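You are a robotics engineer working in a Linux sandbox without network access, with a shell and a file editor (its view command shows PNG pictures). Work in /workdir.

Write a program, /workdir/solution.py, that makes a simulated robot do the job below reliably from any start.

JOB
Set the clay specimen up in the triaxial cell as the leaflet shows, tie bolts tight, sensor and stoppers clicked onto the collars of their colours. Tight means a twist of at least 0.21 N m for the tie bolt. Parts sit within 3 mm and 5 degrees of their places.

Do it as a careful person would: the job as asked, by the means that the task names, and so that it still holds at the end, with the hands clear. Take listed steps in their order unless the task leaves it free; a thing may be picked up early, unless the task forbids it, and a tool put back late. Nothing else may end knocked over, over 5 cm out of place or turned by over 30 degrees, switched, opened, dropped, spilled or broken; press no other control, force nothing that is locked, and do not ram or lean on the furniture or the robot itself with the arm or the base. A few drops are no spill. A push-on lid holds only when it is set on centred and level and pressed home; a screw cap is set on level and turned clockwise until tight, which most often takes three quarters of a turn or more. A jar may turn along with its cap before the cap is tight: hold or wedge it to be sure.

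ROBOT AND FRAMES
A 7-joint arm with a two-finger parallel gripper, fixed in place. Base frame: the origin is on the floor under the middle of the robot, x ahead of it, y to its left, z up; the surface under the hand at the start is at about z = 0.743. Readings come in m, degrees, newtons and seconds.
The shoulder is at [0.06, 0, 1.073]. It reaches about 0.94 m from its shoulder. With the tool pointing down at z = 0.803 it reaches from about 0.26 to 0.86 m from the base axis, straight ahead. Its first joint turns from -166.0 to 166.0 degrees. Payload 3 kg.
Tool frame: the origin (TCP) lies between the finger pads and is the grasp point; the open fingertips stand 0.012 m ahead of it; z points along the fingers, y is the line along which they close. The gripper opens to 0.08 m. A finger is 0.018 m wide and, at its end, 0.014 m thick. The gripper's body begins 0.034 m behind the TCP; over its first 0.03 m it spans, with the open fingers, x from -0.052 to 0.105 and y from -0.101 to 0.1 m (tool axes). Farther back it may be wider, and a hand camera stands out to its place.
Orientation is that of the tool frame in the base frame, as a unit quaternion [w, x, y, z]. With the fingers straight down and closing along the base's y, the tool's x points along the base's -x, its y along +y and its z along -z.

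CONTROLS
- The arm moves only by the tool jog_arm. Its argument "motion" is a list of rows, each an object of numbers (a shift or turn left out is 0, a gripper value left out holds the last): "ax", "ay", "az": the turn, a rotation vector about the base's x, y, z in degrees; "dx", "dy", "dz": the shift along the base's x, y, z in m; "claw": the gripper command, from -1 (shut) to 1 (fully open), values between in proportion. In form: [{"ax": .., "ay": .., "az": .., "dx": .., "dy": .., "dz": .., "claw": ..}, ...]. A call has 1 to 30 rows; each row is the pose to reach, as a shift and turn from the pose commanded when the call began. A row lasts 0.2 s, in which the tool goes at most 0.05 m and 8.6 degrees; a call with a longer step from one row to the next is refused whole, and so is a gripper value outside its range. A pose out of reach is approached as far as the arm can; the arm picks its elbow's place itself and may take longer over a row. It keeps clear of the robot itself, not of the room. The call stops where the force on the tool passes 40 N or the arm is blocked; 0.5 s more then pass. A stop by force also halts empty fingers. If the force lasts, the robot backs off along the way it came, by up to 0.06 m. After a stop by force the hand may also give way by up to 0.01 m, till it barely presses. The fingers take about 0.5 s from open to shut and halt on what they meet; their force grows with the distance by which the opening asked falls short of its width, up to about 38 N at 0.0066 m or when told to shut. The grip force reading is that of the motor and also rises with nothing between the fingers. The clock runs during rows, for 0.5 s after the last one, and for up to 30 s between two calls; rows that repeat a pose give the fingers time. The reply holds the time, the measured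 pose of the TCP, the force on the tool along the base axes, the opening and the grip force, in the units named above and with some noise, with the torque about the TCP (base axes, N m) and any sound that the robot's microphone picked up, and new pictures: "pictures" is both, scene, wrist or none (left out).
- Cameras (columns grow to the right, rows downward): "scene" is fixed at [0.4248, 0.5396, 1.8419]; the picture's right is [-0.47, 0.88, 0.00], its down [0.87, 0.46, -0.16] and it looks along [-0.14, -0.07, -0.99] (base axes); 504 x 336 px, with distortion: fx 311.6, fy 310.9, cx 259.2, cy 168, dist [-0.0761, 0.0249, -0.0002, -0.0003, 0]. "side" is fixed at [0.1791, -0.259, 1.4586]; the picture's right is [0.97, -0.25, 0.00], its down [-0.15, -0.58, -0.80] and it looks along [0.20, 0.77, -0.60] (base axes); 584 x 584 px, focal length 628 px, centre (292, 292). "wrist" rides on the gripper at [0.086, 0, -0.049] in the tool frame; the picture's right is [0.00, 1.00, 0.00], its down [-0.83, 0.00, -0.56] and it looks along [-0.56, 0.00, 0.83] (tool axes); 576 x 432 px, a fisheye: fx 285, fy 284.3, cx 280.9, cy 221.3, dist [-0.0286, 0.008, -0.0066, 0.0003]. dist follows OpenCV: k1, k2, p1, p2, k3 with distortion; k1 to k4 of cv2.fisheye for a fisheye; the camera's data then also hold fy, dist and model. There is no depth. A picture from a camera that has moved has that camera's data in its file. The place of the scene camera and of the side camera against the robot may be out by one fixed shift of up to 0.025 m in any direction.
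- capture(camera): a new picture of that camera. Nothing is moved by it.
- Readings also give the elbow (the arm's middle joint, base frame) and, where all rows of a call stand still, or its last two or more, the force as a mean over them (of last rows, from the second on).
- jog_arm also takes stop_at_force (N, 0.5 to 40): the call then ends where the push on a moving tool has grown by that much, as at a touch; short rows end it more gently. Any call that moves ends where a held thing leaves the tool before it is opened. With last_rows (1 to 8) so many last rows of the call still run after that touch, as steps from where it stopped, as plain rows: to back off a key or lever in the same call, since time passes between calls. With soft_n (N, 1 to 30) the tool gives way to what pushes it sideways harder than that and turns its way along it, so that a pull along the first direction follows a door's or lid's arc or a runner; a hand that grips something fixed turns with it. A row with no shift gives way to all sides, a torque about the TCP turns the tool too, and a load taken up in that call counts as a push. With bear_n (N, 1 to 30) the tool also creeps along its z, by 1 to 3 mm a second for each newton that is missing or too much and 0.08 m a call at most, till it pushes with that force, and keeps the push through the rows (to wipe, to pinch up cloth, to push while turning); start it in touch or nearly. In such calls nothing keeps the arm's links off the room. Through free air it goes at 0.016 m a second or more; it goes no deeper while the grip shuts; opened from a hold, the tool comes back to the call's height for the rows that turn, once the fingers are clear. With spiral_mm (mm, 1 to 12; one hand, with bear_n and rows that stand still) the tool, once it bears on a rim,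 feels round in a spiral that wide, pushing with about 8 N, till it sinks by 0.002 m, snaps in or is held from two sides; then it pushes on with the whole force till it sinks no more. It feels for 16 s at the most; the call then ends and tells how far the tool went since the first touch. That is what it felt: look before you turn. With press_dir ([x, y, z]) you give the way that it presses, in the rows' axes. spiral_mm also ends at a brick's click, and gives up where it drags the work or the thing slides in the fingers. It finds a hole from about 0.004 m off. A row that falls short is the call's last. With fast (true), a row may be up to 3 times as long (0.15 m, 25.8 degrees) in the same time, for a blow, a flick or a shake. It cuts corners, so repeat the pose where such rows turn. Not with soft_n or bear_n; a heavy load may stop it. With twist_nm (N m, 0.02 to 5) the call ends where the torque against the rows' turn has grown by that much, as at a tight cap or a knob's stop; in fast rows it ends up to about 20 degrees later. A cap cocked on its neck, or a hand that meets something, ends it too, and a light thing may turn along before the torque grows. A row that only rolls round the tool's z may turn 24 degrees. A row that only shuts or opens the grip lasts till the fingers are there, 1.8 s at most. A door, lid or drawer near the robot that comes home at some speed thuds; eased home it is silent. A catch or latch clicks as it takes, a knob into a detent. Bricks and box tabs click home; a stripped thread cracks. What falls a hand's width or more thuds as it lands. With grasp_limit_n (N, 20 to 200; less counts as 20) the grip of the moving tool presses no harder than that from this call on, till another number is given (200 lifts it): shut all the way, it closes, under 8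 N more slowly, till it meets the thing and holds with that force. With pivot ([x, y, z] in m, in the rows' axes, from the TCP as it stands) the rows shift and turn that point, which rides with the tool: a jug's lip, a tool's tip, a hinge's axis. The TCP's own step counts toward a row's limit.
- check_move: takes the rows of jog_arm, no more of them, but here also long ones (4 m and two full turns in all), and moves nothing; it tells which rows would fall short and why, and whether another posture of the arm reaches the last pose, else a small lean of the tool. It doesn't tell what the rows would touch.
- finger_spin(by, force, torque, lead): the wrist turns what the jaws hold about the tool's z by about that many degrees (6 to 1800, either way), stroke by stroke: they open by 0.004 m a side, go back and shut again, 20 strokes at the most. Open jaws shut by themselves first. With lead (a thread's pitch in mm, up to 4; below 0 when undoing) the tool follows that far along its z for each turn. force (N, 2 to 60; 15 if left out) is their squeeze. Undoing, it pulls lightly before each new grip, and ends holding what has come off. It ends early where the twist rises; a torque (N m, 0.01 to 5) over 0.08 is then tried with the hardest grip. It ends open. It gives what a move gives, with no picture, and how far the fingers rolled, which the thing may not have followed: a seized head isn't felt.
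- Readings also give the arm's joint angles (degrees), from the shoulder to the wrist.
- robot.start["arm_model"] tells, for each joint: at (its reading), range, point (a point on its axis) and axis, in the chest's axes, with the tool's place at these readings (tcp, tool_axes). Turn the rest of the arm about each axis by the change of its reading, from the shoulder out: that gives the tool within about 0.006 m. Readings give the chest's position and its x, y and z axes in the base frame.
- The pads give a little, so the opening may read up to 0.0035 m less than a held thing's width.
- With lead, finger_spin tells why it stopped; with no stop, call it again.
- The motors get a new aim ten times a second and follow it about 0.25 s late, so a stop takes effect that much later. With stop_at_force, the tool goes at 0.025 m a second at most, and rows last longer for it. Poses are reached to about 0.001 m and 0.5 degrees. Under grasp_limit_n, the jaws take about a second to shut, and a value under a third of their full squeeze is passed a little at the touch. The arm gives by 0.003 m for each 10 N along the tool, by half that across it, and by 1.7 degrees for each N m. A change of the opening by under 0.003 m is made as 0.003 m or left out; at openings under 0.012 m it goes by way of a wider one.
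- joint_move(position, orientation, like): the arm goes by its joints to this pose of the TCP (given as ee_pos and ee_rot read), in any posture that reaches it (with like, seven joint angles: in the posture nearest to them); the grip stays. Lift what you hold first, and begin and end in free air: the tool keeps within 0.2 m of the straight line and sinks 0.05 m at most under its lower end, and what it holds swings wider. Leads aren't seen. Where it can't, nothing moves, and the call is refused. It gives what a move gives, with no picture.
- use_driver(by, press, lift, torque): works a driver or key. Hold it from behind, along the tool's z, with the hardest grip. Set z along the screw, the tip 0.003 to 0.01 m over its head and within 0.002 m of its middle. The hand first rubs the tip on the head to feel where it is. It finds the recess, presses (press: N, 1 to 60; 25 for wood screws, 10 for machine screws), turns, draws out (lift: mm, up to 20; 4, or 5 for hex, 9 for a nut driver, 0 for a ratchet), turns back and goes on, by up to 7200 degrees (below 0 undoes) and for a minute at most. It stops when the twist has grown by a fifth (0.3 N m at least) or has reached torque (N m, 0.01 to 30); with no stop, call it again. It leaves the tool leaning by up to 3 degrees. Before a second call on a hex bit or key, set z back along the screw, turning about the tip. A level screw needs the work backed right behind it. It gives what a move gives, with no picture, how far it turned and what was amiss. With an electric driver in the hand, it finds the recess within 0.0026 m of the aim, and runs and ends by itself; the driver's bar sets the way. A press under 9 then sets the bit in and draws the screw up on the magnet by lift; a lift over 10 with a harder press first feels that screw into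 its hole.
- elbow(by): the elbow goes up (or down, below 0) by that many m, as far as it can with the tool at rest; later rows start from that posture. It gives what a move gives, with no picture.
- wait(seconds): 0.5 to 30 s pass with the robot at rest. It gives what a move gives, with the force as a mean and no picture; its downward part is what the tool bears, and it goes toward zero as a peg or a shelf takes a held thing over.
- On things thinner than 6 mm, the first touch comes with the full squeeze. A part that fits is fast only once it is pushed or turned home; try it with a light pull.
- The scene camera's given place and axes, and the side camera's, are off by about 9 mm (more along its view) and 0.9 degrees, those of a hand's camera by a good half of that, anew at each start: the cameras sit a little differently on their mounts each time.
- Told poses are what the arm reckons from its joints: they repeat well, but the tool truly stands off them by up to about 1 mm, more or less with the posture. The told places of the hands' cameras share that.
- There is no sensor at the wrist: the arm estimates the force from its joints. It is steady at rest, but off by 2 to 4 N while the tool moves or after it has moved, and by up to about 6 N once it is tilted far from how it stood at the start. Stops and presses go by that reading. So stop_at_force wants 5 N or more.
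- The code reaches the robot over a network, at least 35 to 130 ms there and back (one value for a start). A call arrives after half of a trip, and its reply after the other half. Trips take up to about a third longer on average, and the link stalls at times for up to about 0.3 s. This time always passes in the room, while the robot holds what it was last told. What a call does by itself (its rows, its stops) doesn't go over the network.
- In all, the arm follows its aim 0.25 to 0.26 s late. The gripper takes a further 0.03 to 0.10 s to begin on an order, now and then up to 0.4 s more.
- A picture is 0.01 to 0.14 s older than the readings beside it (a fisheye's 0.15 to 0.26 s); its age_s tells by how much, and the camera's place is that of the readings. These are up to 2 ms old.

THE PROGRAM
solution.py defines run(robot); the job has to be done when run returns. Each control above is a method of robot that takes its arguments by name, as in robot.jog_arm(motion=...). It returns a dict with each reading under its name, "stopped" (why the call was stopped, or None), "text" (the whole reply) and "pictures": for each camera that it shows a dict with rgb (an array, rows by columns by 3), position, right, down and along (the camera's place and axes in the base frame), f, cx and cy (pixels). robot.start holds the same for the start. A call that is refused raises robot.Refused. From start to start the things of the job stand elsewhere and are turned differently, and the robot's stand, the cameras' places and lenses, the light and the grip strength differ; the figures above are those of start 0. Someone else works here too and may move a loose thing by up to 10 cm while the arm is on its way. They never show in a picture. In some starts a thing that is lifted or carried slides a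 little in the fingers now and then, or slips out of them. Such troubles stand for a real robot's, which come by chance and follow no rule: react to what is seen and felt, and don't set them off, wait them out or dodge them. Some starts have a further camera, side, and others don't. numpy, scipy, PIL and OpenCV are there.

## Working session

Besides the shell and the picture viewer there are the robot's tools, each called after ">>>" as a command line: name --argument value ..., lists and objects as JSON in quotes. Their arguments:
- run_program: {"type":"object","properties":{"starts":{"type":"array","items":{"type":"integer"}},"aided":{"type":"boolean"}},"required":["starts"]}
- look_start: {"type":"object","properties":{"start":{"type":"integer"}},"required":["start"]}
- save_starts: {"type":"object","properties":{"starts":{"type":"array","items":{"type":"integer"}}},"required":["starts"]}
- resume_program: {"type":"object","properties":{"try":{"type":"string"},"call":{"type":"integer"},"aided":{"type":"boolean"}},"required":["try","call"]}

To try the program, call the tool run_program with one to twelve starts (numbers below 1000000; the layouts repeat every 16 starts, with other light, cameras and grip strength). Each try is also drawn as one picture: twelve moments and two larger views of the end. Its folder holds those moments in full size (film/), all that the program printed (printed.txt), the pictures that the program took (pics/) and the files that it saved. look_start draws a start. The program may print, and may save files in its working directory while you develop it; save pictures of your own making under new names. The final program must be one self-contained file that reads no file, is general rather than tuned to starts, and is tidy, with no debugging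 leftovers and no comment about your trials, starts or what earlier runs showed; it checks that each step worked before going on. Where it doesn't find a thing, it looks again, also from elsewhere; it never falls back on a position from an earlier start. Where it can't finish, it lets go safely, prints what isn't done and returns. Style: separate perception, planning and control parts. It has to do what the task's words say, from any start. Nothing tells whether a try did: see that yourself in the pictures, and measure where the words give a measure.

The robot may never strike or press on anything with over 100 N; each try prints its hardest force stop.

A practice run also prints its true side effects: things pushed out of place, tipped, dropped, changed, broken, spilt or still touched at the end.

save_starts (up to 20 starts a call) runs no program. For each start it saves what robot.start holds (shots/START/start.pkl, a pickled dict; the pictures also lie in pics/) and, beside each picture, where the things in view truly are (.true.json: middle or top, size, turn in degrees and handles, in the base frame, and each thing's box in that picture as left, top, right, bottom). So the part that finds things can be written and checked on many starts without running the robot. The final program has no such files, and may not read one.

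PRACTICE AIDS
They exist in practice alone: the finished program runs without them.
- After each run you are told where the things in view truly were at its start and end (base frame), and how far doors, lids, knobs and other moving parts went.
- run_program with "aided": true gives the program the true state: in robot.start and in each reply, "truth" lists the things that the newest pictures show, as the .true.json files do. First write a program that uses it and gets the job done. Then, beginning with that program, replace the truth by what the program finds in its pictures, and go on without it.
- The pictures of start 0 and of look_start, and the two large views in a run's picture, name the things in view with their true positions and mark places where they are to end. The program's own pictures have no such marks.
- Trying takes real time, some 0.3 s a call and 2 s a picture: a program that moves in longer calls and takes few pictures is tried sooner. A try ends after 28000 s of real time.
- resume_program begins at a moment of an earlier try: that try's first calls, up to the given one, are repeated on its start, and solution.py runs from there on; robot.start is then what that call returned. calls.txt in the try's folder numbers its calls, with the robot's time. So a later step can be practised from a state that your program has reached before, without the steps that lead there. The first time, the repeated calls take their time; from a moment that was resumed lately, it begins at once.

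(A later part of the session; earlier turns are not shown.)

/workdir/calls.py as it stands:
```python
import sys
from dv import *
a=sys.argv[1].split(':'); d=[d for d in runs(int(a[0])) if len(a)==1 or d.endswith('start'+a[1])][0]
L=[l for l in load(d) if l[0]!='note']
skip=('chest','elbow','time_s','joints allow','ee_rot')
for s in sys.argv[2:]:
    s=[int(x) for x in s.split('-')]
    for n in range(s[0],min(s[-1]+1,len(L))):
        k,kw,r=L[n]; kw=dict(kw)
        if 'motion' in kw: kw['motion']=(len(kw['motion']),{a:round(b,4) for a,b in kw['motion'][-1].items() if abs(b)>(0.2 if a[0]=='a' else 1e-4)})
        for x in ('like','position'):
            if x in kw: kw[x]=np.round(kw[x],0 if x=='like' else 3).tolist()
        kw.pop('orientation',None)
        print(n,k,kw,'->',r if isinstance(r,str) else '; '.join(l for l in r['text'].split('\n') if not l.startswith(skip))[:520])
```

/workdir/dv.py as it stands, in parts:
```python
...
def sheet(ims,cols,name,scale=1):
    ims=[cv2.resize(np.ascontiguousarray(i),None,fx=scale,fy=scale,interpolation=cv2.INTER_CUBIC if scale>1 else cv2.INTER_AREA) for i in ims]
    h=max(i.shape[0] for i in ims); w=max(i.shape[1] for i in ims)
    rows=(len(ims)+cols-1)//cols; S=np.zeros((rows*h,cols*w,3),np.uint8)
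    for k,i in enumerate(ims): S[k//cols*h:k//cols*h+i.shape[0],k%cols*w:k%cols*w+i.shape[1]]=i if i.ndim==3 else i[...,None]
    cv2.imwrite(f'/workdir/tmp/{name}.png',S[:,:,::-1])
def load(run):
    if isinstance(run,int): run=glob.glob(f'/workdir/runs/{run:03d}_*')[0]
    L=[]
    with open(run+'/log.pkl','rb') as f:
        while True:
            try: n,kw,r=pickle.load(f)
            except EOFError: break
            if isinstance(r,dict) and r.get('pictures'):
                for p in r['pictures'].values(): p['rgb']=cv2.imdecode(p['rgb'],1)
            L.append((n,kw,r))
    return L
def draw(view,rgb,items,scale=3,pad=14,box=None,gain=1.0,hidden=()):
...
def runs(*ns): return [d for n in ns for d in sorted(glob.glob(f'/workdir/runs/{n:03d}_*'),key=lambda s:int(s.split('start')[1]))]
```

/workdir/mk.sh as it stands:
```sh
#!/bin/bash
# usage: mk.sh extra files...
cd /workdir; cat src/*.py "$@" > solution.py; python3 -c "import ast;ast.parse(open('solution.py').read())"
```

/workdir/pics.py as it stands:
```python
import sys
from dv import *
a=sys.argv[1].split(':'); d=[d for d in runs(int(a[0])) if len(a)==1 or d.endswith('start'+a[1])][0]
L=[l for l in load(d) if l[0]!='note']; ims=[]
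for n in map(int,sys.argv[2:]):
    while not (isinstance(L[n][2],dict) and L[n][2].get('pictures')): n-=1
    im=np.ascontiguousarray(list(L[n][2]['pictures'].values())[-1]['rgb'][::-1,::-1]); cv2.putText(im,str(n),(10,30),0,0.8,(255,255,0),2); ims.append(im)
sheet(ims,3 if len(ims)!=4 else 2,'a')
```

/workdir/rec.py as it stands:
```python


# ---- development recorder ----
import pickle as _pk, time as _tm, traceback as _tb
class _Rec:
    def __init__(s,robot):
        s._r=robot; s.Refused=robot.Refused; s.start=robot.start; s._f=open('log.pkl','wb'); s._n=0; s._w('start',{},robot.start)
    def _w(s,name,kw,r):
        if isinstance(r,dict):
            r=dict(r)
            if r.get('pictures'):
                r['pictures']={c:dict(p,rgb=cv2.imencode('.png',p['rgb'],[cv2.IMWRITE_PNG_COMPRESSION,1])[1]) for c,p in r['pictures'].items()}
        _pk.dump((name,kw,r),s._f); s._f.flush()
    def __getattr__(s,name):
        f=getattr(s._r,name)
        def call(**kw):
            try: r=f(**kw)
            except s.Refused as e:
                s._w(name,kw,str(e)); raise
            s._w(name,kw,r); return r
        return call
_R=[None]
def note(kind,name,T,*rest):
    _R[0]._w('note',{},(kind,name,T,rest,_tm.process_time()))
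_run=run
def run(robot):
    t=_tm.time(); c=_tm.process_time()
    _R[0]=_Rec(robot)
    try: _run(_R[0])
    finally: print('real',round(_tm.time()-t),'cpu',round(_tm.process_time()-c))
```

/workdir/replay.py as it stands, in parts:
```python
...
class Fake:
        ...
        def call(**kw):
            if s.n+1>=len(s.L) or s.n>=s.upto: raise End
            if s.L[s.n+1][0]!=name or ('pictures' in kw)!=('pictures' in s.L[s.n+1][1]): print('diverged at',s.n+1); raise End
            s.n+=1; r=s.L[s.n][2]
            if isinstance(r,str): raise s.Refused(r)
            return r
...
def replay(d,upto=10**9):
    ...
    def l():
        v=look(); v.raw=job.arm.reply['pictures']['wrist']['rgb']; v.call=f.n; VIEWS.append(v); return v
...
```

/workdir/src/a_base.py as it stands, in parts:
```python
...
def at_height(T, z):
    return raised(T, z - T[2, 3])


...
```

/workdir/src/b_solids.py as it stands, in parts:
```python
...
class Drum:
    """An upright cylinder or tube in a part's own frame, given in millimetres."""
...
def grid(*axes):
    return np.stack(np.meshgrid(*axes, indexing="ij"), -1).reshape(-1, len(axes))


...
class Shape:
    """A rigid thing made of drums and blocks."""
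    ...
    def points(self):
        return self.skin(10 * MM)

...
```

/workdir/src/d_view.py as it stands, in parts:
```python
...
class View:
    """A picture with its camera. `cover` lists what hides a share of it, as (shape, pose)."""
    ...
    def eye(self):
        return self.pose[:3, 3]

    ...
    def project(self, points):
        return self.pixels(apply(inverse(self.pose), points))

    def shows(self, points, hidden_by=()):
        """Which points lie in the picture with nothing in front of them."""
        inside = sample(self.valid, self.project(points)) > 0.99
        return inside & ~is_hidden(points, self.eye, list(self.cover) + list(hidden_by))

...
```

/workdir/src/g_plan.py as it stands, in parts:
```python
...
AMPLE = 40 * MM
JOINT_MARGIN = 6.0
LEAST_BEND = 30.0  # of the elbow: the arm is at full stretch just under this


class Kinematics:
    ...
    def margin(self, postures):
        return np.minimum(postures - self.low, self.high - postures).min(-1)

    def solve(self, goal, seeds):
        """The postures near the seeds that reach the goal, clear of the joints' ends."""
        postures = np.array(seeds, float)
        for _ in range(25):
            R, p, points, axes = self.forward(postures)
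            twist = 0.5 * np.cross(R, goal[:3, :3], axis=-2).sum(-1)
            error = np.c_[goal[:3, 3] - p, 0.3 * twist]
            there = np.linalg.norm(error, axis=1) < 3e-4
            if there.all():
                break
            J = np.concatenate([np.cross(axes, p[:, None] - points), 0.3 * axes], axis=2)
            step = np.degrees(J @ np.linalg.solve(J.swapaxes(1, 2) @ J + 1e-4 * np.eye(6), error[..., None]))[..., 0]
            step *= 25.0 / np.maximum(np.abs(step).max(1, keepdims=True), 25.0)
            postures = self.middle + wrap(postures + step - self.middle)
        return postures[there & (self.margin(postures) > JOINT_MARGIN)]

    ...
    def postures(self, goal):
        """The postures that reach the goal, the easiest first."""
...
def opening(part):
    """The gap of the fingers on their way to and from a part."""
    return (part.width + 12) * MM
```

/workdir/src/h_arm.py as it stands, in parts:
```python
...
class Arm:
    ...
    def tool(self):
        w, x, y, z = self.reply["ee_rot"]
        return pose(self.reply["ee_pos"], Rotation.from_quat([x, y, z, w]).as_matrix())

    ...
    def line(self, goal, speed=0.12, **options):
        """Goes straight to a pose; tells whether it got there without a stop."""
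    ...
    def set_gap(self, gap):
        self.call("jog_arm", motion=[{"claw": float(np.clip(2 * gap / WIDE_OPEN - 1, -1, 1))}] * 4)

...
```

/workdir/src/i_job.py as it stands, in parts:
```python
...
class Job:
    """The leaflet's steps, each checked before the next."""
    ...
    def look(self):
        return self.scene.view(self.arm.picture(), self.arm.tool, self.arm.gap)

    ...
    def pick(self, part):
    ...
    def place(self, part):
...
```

>>> run_program --starts '[0]' --aided true

```text
start 0: the program ran to its end; ended at 33 s after 18 calls; force stops 0; side effects: none; picture: runs/014_start0/film.png
truly, at the start (base frame, m): porous disc middle [0.556, 0.432, 0.768], turned 51.0 degrees; clay specimen middle [0.083, 0.642, 0.781], turned 117.0 degrees; porous disc middle [0.614, 0.384, 0.768], turned 51.0 degrees; top platen middle [0.005, 0.747, 0.751], turned 106.0 degrees; cell wall middle [0.208, 0.68, 0.808], turned -30.0 degrees; cell head middle [0.118, 0.816, 0.764], turned -39.0 degrees; loading piston middle [0.384, 0.214, 0.787], turned 72.0 degrees; steel ball middle [0.669, 0.34, 0.775], turned 51.0 degrees; tie bolt middle [0.617, 0.466, 0.841], turned 51.0 degrees; tie bolt middle [0.664, 0.428, 0.841], turned 51.0 degrees; tie bolt middle [0.71, 0.39, 0.841], turned 51.0 degrees; blue stopper middle [0.226, 0.442, 0.754], turned -19.0 degrees; pressure sensor middle [0.316, 0.36, 0.754], turned -45.0 degrees; red stopper middle [0.157, 0.548, 0.754], turned 16.0 degrees; cell base middle [0.35, 0.548, 0.766], turned -50.0 degrees
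truly, at the end (base frame, m): porous disc middle [0.556, 0.432, 0.768], turned 51.0 degrees; clay specimen middle [0.083, 0.642, 0.781], turned 117.0 degrees; porous disc middle [0.614, 0.384, 0.768], turned 51.0 degrees; top platen middle [0.005, 0.747, 0.751], turned 106.0 degrees; cell wall middle [0.208, 0.68, 0.808], turned -30.0 degrees; cell head middle [0.118, 0.816, 0.764], turned -39.0 degrees; loading piston middle [0.384, 0.214, 0.787], turned 72.0 degrees; steel ball middle [0.669, 0.34, 0.775], turned 51.0 degrees; tie bolt middle [0.617, 0.466, 0.841], turned 51.0 degrees; tie bolt middle [0.664, 0.428, 0.841], turned 51.0 degrees; tie bolt middle [0.71, 0.39, 0.841], turned 51.0 degrees; blue stopper middle [0.226, 0.442, 0.754], turned -19.0 degrees; pressure sensor middle [0.316, 0.36, 0.754], turned -45.0 degrees; red stopper middle [0.157, 0.548, 0.754], turned 16.0 degrees
[  0. -12.   0. 126.   0.  66.  78.] [ 0.55 -0.    1.11] ok [0.7, -12.1, -0.7, 126.2, -0.2, 65.7, 78.1]
[-60. -12.   0. 126.   0.  66.  78.] [ 0.3  -0.42  1.11] ok [-58.2, -12.0, -1.7, 125.9, -0.4, 66.1, 78.1]
[-110.  -12.    0.  126.    0.   66.   78.] [-0.11 -0.46  1.11] ok [-106.9, -12.2, -3.0, 126.3, -0.6, 65.6, 78.5]
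low [-69.  25. -49. 138. -32.  27.  39.] [-0.23 -0.41  0.84] ok [-67.9, 25.5, -50.0, 138.2, -31.1, 26.4, 38.2]
low [-45.  34. -76. 140. -22.   7.  80.] [-0.26 -0.46  0.94] ok [-44.4, 35.1, -76.0, 140.3, -17.8, 6.5, 76.8]
low [-45.  34. -76. 140. -22.  27.  80.] [-0.27 -0.39  0.92] ok [-44.1, 35.3, -76.7, 140.4, -19.0, 26.2, 77.7]
low [-45.  34. -76. 140. -22.  15.  80.] [-0.27 -0.44  0.93] ok [-44.6, 35.0, -76.0, 140.0, -19.1, 15.1, 78.0]
low [-45.  34. -76. 140. -22.   7.  80.] [-0.26 -0.46  0.94] ok [-44.6, 34.5, -76.0, 140.2, -19.3, 6.9, 77.9]
low [-61.  53. -57. 135. -16.  20.  88.] [-0.29 -0.37  0.79] ok [-60.2, 54.0, -57.4, 135.3, -13.9, 19.4, 86.6]
low [-61.  53. -57. 135. -16.  -7.  88.] [-0.26 -0.47  0.8 ] ok [-60.9, 53.1, -56.5, 135.0, -13.2, -6.8, 85.8]
[-105.   30.    0.  140.    0.   20.    0.] [-0.05 -0.41  0.72] ok [-105.5, 29.9, 0.4, 140.1, -0.6, 19.9, 0.3]
[-105.   30.    0.  140.    0.    5.    0.] [-0.06 -0.47  0.74] ok [-105.1, 30.0, 0.1, 139.9, 0.0, 5.3, -0.1]
[-105.   30.    0.  140.    0.  -10.    0.] [-0.08 -0.51  0.78] ok [-105.0, 30.1, 0.1, 139.9, 0.2, -9.9, -0.4]
[-105.   30.    0.  140.    0.  -25.    0.] [-0.09 -0.55  0.82] ok [-104.7, 30.0, -0.2, 139.9, 0.4, -25.0, -0.3]
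[-105.   30.    0.  140.    0.   30.    0.] [-0.04 -0.38  0.72] ok [-103.8, 29.9, -0.9, 140.0, 1.0, 30.1, -0.6]
[-105.   30.    0.  140.   60.   30.  -60.] [-0.02 -0.4   0.72] ok [-104.8, 30.0, -0.1, 140.0, 60.2, 29.8, -60.1]
[-105.   30.    0.  140.  110.   30. -110.] [-0.03 -0.42  0.72] ok [-101.5, 30.0, -3.3, 140.2, 110.2, 31.5, -108.9]
[-105.   30.    0.  140.  155.   30. -155.] [-0.04 -0.43  0.73] ok [-98.7, 30.1, -5.4, 140.4, 153.3, 31.4, -150.8]
real 13 cpu 0
```

```bash
cd /workdir && python3 - <<'EOF'
from dv import *
ims=[cv2.imread('runs/012_start0/film/11_1015s.png')[:,:,::-1]]
print(ims[0].shape)
ims=[cv2.resize(ims[0],None,fx=500/ims[0].shape[1],fy=500/ims[0].shape[1])]
for s in (0,1,2,5,7,8,9,13):
    st=pickle.load(open(f'shots/{s}/start.pkl','rb')); im=np.ascontiguousarray(st['pictures']['scene']['rgb']); cv2.putText(im,str(s),(10,40),0,1.2,(255,255,0),3); ims.append(im); print(s,st['pictures']['scene']['position'],st['pictures']['side']['position'])
sheet(ims,3,'a')
EOF
```

```text
(400, 640, 3)
0 [0.4248 0.5396 1.8419] [ 0.1791 -0.259   1.4586]
1 [0.3517 0.0275 1.8131] [0.3228 1.0464 1.6326]
2 [0.1326 0.5571 1.7831] [-0.0851  1.0077  1.3718]
5 [-0.1578  0.5172  1.7854] [-0.8322  0.6519  1.6991]
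7 [0.6567 0.5182 1.7876] [ 0.3468 -0.5668  1.6331]
8 [0.0968 0.3422 1.817 ] [-0.9126  0.9287  2.0297]
9 [0.1623 0.4157 1.8602] [ 0.6626 -0.0945  1.5331]
13 [0.5948 0.3444 1.8778] [ 0.2068 -0.3668  1.523 ]
```

View /workdir/tmp/a.png

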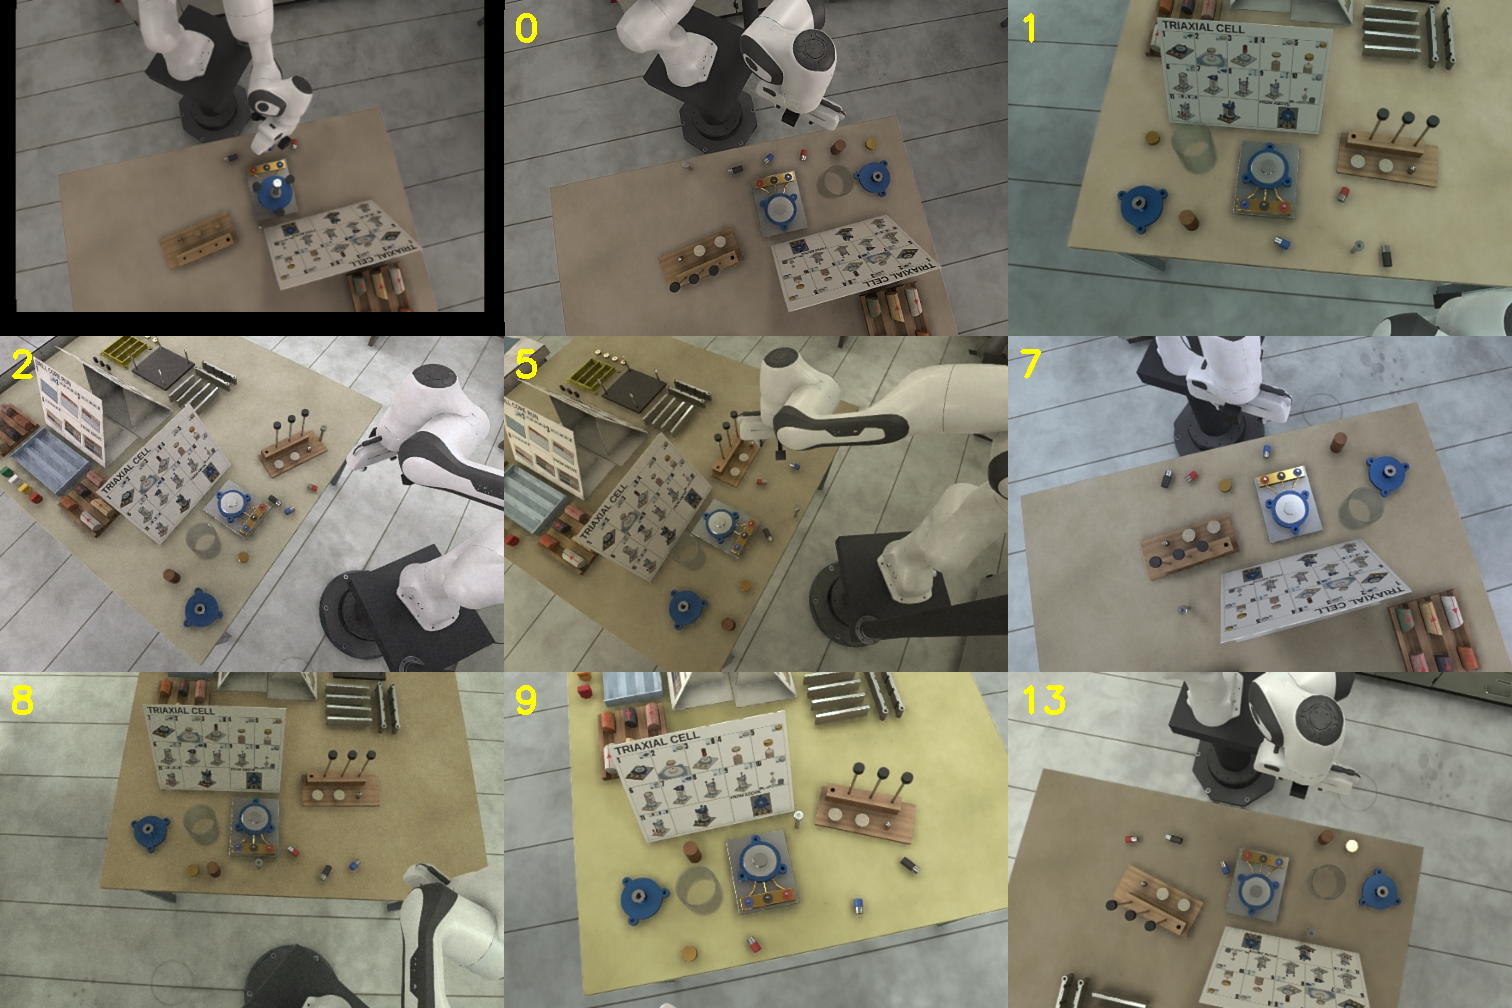

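```bash
cd /workdir && cat > /tmp/t.py <<'EOF'
exec(open('replay.py').read())
def hit(s,cam,uv,z):
    st=pickle.load(open(f'shots/{s}/start.pkl','rb')); v=View(st['pictures'][cam])
    P=grid(np.arange(-.6,.6,.003),np.arange(-.6,.6,.003),[z]); return P[np.linalg.norm(v.project(P)-uv,axis=1).argmin()]
print(hit(5,'scene',(361,291),0.74),hit(8,'side',np.array((447,405))*584/480,0.74),hit(5,'side',np.array((950-480,915-480))*584/480,0.74))
ims=[]
M=Shape(Drum(25,740,1800,(-120,270)))
for s in range(32):
    st=pickle.load(open(f'shots/{s}/start.pkl','rb'))
    for c in ('scene','side'):
        v=View(st['pictures'][c])
        if v.shows(np.array([[-.12,.27,z] for z in(.8,1.0,1.2)])).sum()>=2:
            im=np.ascontiguousarray(cv2.resize(np.ascontiguousarray(draw(v,st['pictures'][c]['rgb'],[(M,np.eye(4))],3,box='all')[::-1,::-1]),(400,330),interpolation=cv2.INTER_AREA)); cv2.putText(im,str(s),(10,40),0,1.2,(255,255,0),3); ims.append(im)
sheet(ims[:12],4,'a')
EOF
python3 /tmp/t.py
```

```text
[-0.147  0.177  0.74 ] [-0.192  0.18   0.74 ] [-0.186  0.159  0.74 ]
```

View /workdir/tmp/a.png

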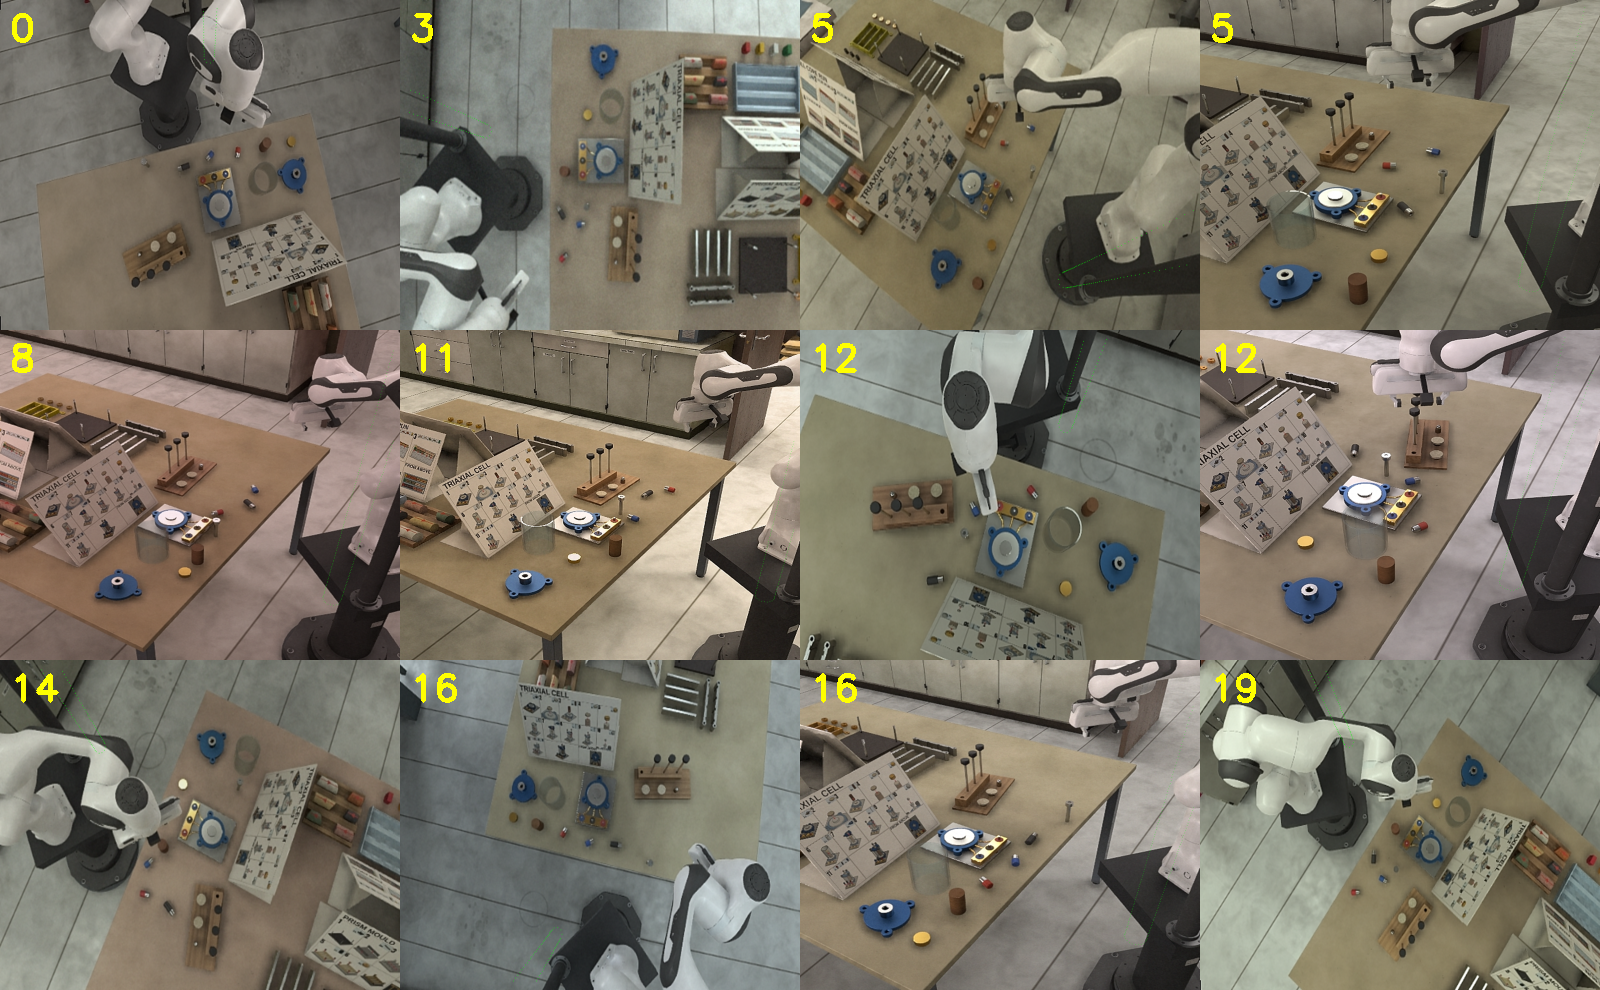

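```bash
cd /workdir
cat >> rec.py <<'EOF'
def _things(S): return [S.base,S.holder,S.leaflet]+S.parts
def _dump(j):
    S=j.scene; l=lambda T:None if T is None else T.tolist()
    return dict(things={t.name:(l(t.pose),getattr(getattr(t,'carrier',None),'name',None),[float(x) for x in t.seat] if getattr(t,'seat',None) else None) for t in _things(S)},mount=l(S.told_mount),C=l(S.correction),held=j.held and j.held.name,grip=l(j.grip),
      extra={k:[getattr(x,'name',None) or np.asarray(x).tolist() for x in getattr(o,k)] for o,k in ((j,'done'),(S,'spots')) if hasattr(o,k)})
def _restore(j,st):
    S=j.scene; N={t.name:t for t in _things(S)}; a=lambda T:None if T is None else np.array(T)
    for n,(T,c,seat) in st['things'].items():
        N[n].pose=a(T)
        if isinstance(N[n],Part):
            N[n].carrier=N.get(c)
            if N[n].seat is None: N[n].seat=seat
    S.told_mounts=[a(st['mount'])]*50; S.correction=a(st['C']); j.held=N.get(st['held']); j.grip=a(st['grip'])
    e=st.get('extra',{})
    if 'done' in e: j.done=[N[n] for n in e['done']]
    if 'spots' in e: S.spots=[a(x) for x in e['spots']]
    return N
EOF
cat > /tmp/t.py <<'EOF'
exec(open('replay.py').read())
src=open('rec.py').read(); exec(src[src.index('def _things'):])
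j=replay('runs/012_start0',271)
open('/tmp/state.py','w').write('STATE=%r\n'%_dump(j))
EOF
python3 /tmp/t.py; python3 - <<'EOF'
p='/workdir/src/g_plan.py'; s=open(p).read()
s=s.replace("        return postures[there & (self.margin(postures) > JOINT_MARGIN)]","""        elbow = np.stack([points[:, 2], points[:, 3], (points[:, 3] + points[:, 4]) / 2], axis=1)
        off_mast = np.linalg.norm(elbow[..., :2] - MAST, axis=2).min(1) > 0.17
        return postures[there & off_mast & (self.margin(postures) > JOINT_MARGIN)]""").replace("clear of the joints' ends.","clear of the joints' ends and the mast.")
s=s.replace("JOINT_MARGIN = 6.0\n","JOINT_MARGIN = 6.0\nMAST = (-0.17, 0.18)  # the pole on the robot's own stand\n")
open(p,'w').write(s)
EOF
cat > exp4.py <<'EOF'
def run(robot):
    j=Job(robot); N=_restore(j,STATE); a=j.arm; p=j.held
    for f in (6,12,25):
        a.call('jog_arm',motion=[{'dz':0}]*30,bear_n=f,spiral_mm=3)
        print(f,a.reply['ee_pos'],a.reply['ft_force'],a.stopped,{k:v for k,v in a.reply.items() if k not in robot.start})
        if a.tool[2,3]<1.01: break
    seat=j.scene.seat(p); g=at_height(a.tool,a.tool[2,3]-(a.tool@j.grip)[2,3]+seat[2,3])
    a.line(g,0.01,stop_at_force=20); print(a.reply['ee_pos'],g[2,3],a.reply['ft_force'],a.stopped)
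    j.look(); a.set_gap(opening(p)); j.held=j.grip=None; p.pose,p.carrier=seat,j.scene.base
    for part in j.scene.parts[-4:]:
        j.pick(part); j.place(part)
EOF
./mk.sh /tmp/state.py exp4.py rec.py
```

```text
(no output)
```

>>> resume_program --try "012_start0" --call 271 --aided true

```text
start 0: the program crashed; ended at 1073 s after 56 calls; force stops 0; side effects: none; picture: runs/015_start0/film.png
truly, at the start (base frame, m): porous disc middle [0.556, 0.432, 0.768], turned 51.0 degrees; clay specimen middle [0.083, 0.642, 0.781], turned 117.0 degrees; porous disc middle [0.614, 0.384, 0.768], turned 51.0 degrees; top platen middle [0.005, 0.747, 0.751], turned 106.0 degrees; cell wall middle [0.208, 0.68, 0.808], turned -30.0 degrees; cell head middle [0.118, 0.816, 0.764], turned -39.0 degrees; loading piston middle [0.384, 0.214, 0.787], turned 72.0 degrees; steel ball middle [0.669, 0.34, 0.775], turned 51.0 degrees; tie bolt middle [0.617, 0.466, 0.841], turned 51.0 degrees; tie bolt middle [0.664, 0.428, 0.841], turned 51.0 degrees; tie bolt middle [0.71, 0.39, 0.841], turned 51.0 degrees; blue stopper middle [0.226, 0.442, 0.754], turned -19.0 degrees; pressure sensor middle [0.316, 0.36, 0.754], turned -45.0 degrees; red stopper middle [0.157, 0.548, 0.754], turned 16.0 degrees; cell base middle [0.35, 0.548, 0.766], turned -50.0 degrees
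truly, at the end (base frame, m): porous disc middle [0.367, 0.561, 0.791], turned 100.0 degrees; clay specimen middle [0.366, 0.561, 0.832], turned 81.0 degrees; porous disc middle [0.366, 0.561, 0.873], turned 85.0 degrees; cell wall middle [0.367, 0.562, 0.839], turned 10.0 degrees; cell head middle [0.374, 0.567, 0.921], turned -51.0 degrees; loading piston middle [0.367, 0.561, 0.939], turned 150.0 degrees; steel ball middle [0.367, 0.56, 0.99], turned 102.0 degrees; tie bolt middle [0.414, 0.601, 0.85], turned -160.0 degrees; tie bolt middle [0.308, 0.583, 0.85], turned 89.0 degrees; tie bolt middle [0.377, 0.5, 0.849], turned 117.0 degrees; blue stopper middle [0.256, 0.535, 0.794], turned -125.0 degrees; pressure sensor middle [0.316, 0.36, 0.754], turned -45.0 degrees; red stopper middle [0.157, 0.548, 0.754], turned 16.0 degrees; cell base middle [0.35, 0.547, 0.766], turned -50.0 degrees; leaflet middle [0.422, 0.809, 0.875], turned -48.0 degrees; parts holder middle [0.639, 0.4, 0.765], turned -39.0 degrees
6 [0.3666, 0.5616, 1.0142] [-0.6, 1.9, 5.3] None {'the tool went since the first touch': [0.0007, -0.0008, -0.0054]}
12 [0.3663, 0.56, 1.0081] [-0.1, 1.2, 6.7] None {'the tool went since the first touch': [-0.0001, -0.0015, -0.0059]}
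[0.3665, 0.5607, 0.9787] 0.9757544312746661 [-0.9, 1.2, 12.6] None
real 161 cpu 4
Traceback (most recent call last):
  File "solution.py", line 1525, in run
    try: _run(_R[0])
         ~~~~^^^^^^^
  File "solution.py", line 1496, in run
    j.pick(part); j.place(part)
    ~~~~~~^^^^^^
  File "solution.py", line 1427, in pick
    raise Failure(f"no grasp for the {part.name}")
<run_path>.Failure: no grasp for the pressure sensor
```

```bash
cd /workdir && python3 rep.py 15
```

```text
== /workdir/runs/015_start0
5 t999 c0 plan steel ball  [60  0  0] [ 29.  48.   0.  90.   0.  42. -31.]
11 t1007 c1 confirm steel ball err [-1.8 -0.3 -0.7] tilt 0.0/0 0.612
13 t1010 c1 confirm steel ball err [-0.9 -0.4 -0.7] tilt 0.0/0 0.666
15 t1013 c1 gap steel ball  0.0142 38.2
16 t1014 c1 plan steel ball  [ 61.  20.  -0. 104.  -0.  56. -47.]
20 t1019 c1 in hand steel ball err [-0.1 -0.3 -1.1] tilt 0.3/1 0.633 moved [-0.7  0.6 -0. ] 0.2
22 t1021 c1 in hand steel ball err [-0.4 -0.1 -0.7] tilt 0.2/1 0.789 moved [-0.1 -0.1 -0. ] 0.1
24 t1023 c1 in hand steel ball err [-0.5  0.4 -0.6] tilt 0.3/0 0.701 moved [-0.1  0.  -0. ] 0.0
25 t1025 c1 down steel ball  [-0.   0.3  3.7] stopped in row 7: the force on the tool changed by as much as was asked; the commanded pose now lies on the ro [-0.5, 0.2, 2.1] None
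26 t1026 c1 in hand steel ball err [-0.   0.3 -0.7] tilt 0.3/0 0.665 moved [-0.  0. -0.] 0.0
29 t1031 c2 confirm steel ball err [-1.   4.4 -3.4] tilt 0.0/15 0.498
29 t1031 c2 plan blue stopper  [161. -48.   0.] [ 84.  33.  -0. 128. -63.  55. -23.]
35 t1039 c2 confirm blue stopper err [ 0.5  0.1 -1.3] tilt 90.0/90 0.677
37 t1043 c2 confirm blue stopper err [ 0.3 -0.2 -1.3] tilt 90.0/90 0.713
39 t1045 c2 gap blue stopper  0.0209 38.1
40 t1046 c2 plan blue stopper  [  79.   29.   -9.  122. -149.   14. -195.]
47 t1058 c3 in hand blue stopper err [ 0.1  0.5 -0.1] tilt 1.8/0 0.701 moved [-0.1  0.3  0.2] 1.8
49 t1060 c3 in hand blue stopper err [ 0.3  0.9 -0.3] tilt 0.9/2 0.837 moved [0.  0.  0.1] 0.8
51 t1062 c3 in hand blue stopper err [ 0.  -0.1 -0.7] tilt 0.2/3 0.828 moved [ 0. -0.  0.] 0.1
52 t1067 c3 down blue stopper  [0.1 0.1 1.4] None [0.9, -0.5, 22.3] None
53 t1068 c3 in hand blue stopper err [-0.3 -0.4 -0.6] tilt 1.7/0 0.757 moved [-0.   0.2  0.2] 0.8
56 t1073 c3 confirm blue stopper err [ 3.3  5.1 -2.1] tilt 0.0/0 0.781
```

```bash
cd /workdir && python3 calls.py 15 3 52-54; python3 - <<'EOF'
from dv import *
for d in runs(12,15):
    L=[l for l in load(d) if l[0]!='note']; base=set(L[1][2])|{'mean force','strokes','fingers rolled',"joints allow a turn about the tool's z of"}
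    for n,(k,kw,r) in enumerate(L[1:],1):
        if isinstance(r,dict):
            x={a:b for a,b in r.items() if a not in base}
            if x or 'thud' in r['text'] or 'click' in r['text']: print(n,x,r['text'][-150:])
EOF
python3 pics.py 15 4 24 29 47 53 56
```

```text
3 jog_arm {'motion': (17, {'dz': -0.0323}), 'stop_at_force': 20} -> ee_pos: [0.3665, 0.5607, 0.9787]; ft_force: [-0.9, 1.2, 12.6]; wrist_torque: [0.12, -0.18, 0.17]; finger_gap: 0.0232; gripper_force: 37.7; joint angles: [56.8, 20.9, 5.0, 104.3, -2.2, 54.9, -53.7]
52 jog_arm {'motion': (18, {'dx': -0.0004, 'dy': -0.0004, 'dz': -0.0275}), 'stop_at_force': 30} -> ee_pos: [0.2529, 0.5304, 0.8038]; ft_force: [0.9, -0.5, 22.3]; wrist_torque: [0.03, 0.03, -0.21]; finger_gap: 0.0209; gripper_force: 37.9; joint angles: [79.0, 29.8, -10.4, 120.9, -147.6, 11.3, -197.3]; heard: snap
53 jog_arm {'motion': (2, {}), 'pictures': 'wrist'} -> ee_pos: [0.2529, 0.5304, 0.8038]; ft_force: [1.1, -1.0, 22.8]; mean force: [1.04, -1.02, 22.71]; wrist_torque: [0.02, 0.05, -0.19]; finger_gap: 0.0209; gripper_force: 38.0; joint angles: [79.0, 29.8, -10.3, 120.9, -147.7, 11.3, -197.3]
54 jog_arm {'motion': (4, {'claw': -0.15})} -> ee_pos: [0.2529, 0.5304, 0.8038]; ft_force: [0.5, 2.8, 3.3]; mean force: [0.48, 2.75, 3.31]; wrist_torque: [-0.25, 0.09, -0.24]; finger_gap: 0.0339; gripper_force: 0.0; joint angles: [78.9, 29.7, -10.3, 120.9, -147.8, 11.3, -197.2]
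180 {'stopped in row 10': "the force on the tool changed by as much as was asked; the commanded pose now lies on the row's line, as far along as the tool got"} 
stopped in row 10: the force on the tool changed by as much as was asked; the commanded pose now lies on the row's line, as far along as the tool got
209 {'stopped in row 10': "the force on the tool changed by as much as was asked; the commanded pose now lies on the row's line, as far along as the tool got"} 
stopped in row 10: the force on the tool changed by as much as was asked; the commanded pose now lies on the row's line, as far along as the tool got
241 {'stopped in row 10': "the force on the tool changed by as much as was asked; the commanded pose now lies on the row's line, as far along as the tool got"} 
stopped in row 10: the force on the tool changed by as much as was asked; the commanded pose now lies on the row's line, as far along as the tool got
270 {'stopped in row 5': "the force on the tool changed by as much as was asked; the commanded pose now lies on the row's line, as far along as the tool got"} ]
stopped in row 5: the force on the tool changed by as much as was asked; the commanded pose now lies on the row's line, as far along as the tool got
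293 {'heard': 'thud'} bout the tool's z of: [280.0, -60.0]
chest position: [0.0, -0.0001, 1.073]
chest axes: [[1.0, 0.0, 0.0], [0.0, 1.0, 0.0], [0.0, 0.0, 1.0]]
heard: thud
25 {'stopped in row 7': "the force on the tool changed by as much as was asked; the commanded pose now lies on the row's line, as far along as the tool got"} ]
stopped in row 7: the force on the tool changed by as much as was asked; the commanded pose now lies on the row's line, as far along as the tool got
52 {'heard': 'snap'} of: [360.0, -30.0]
chest position: [-0.0002, -0.0005, 1.073]
chest axes: [[1.0, 0.0, 0.0002], [0.0, 1.0, 0.0004], [-0.0002, -0.0004, 1.0]]
heard: snap
```

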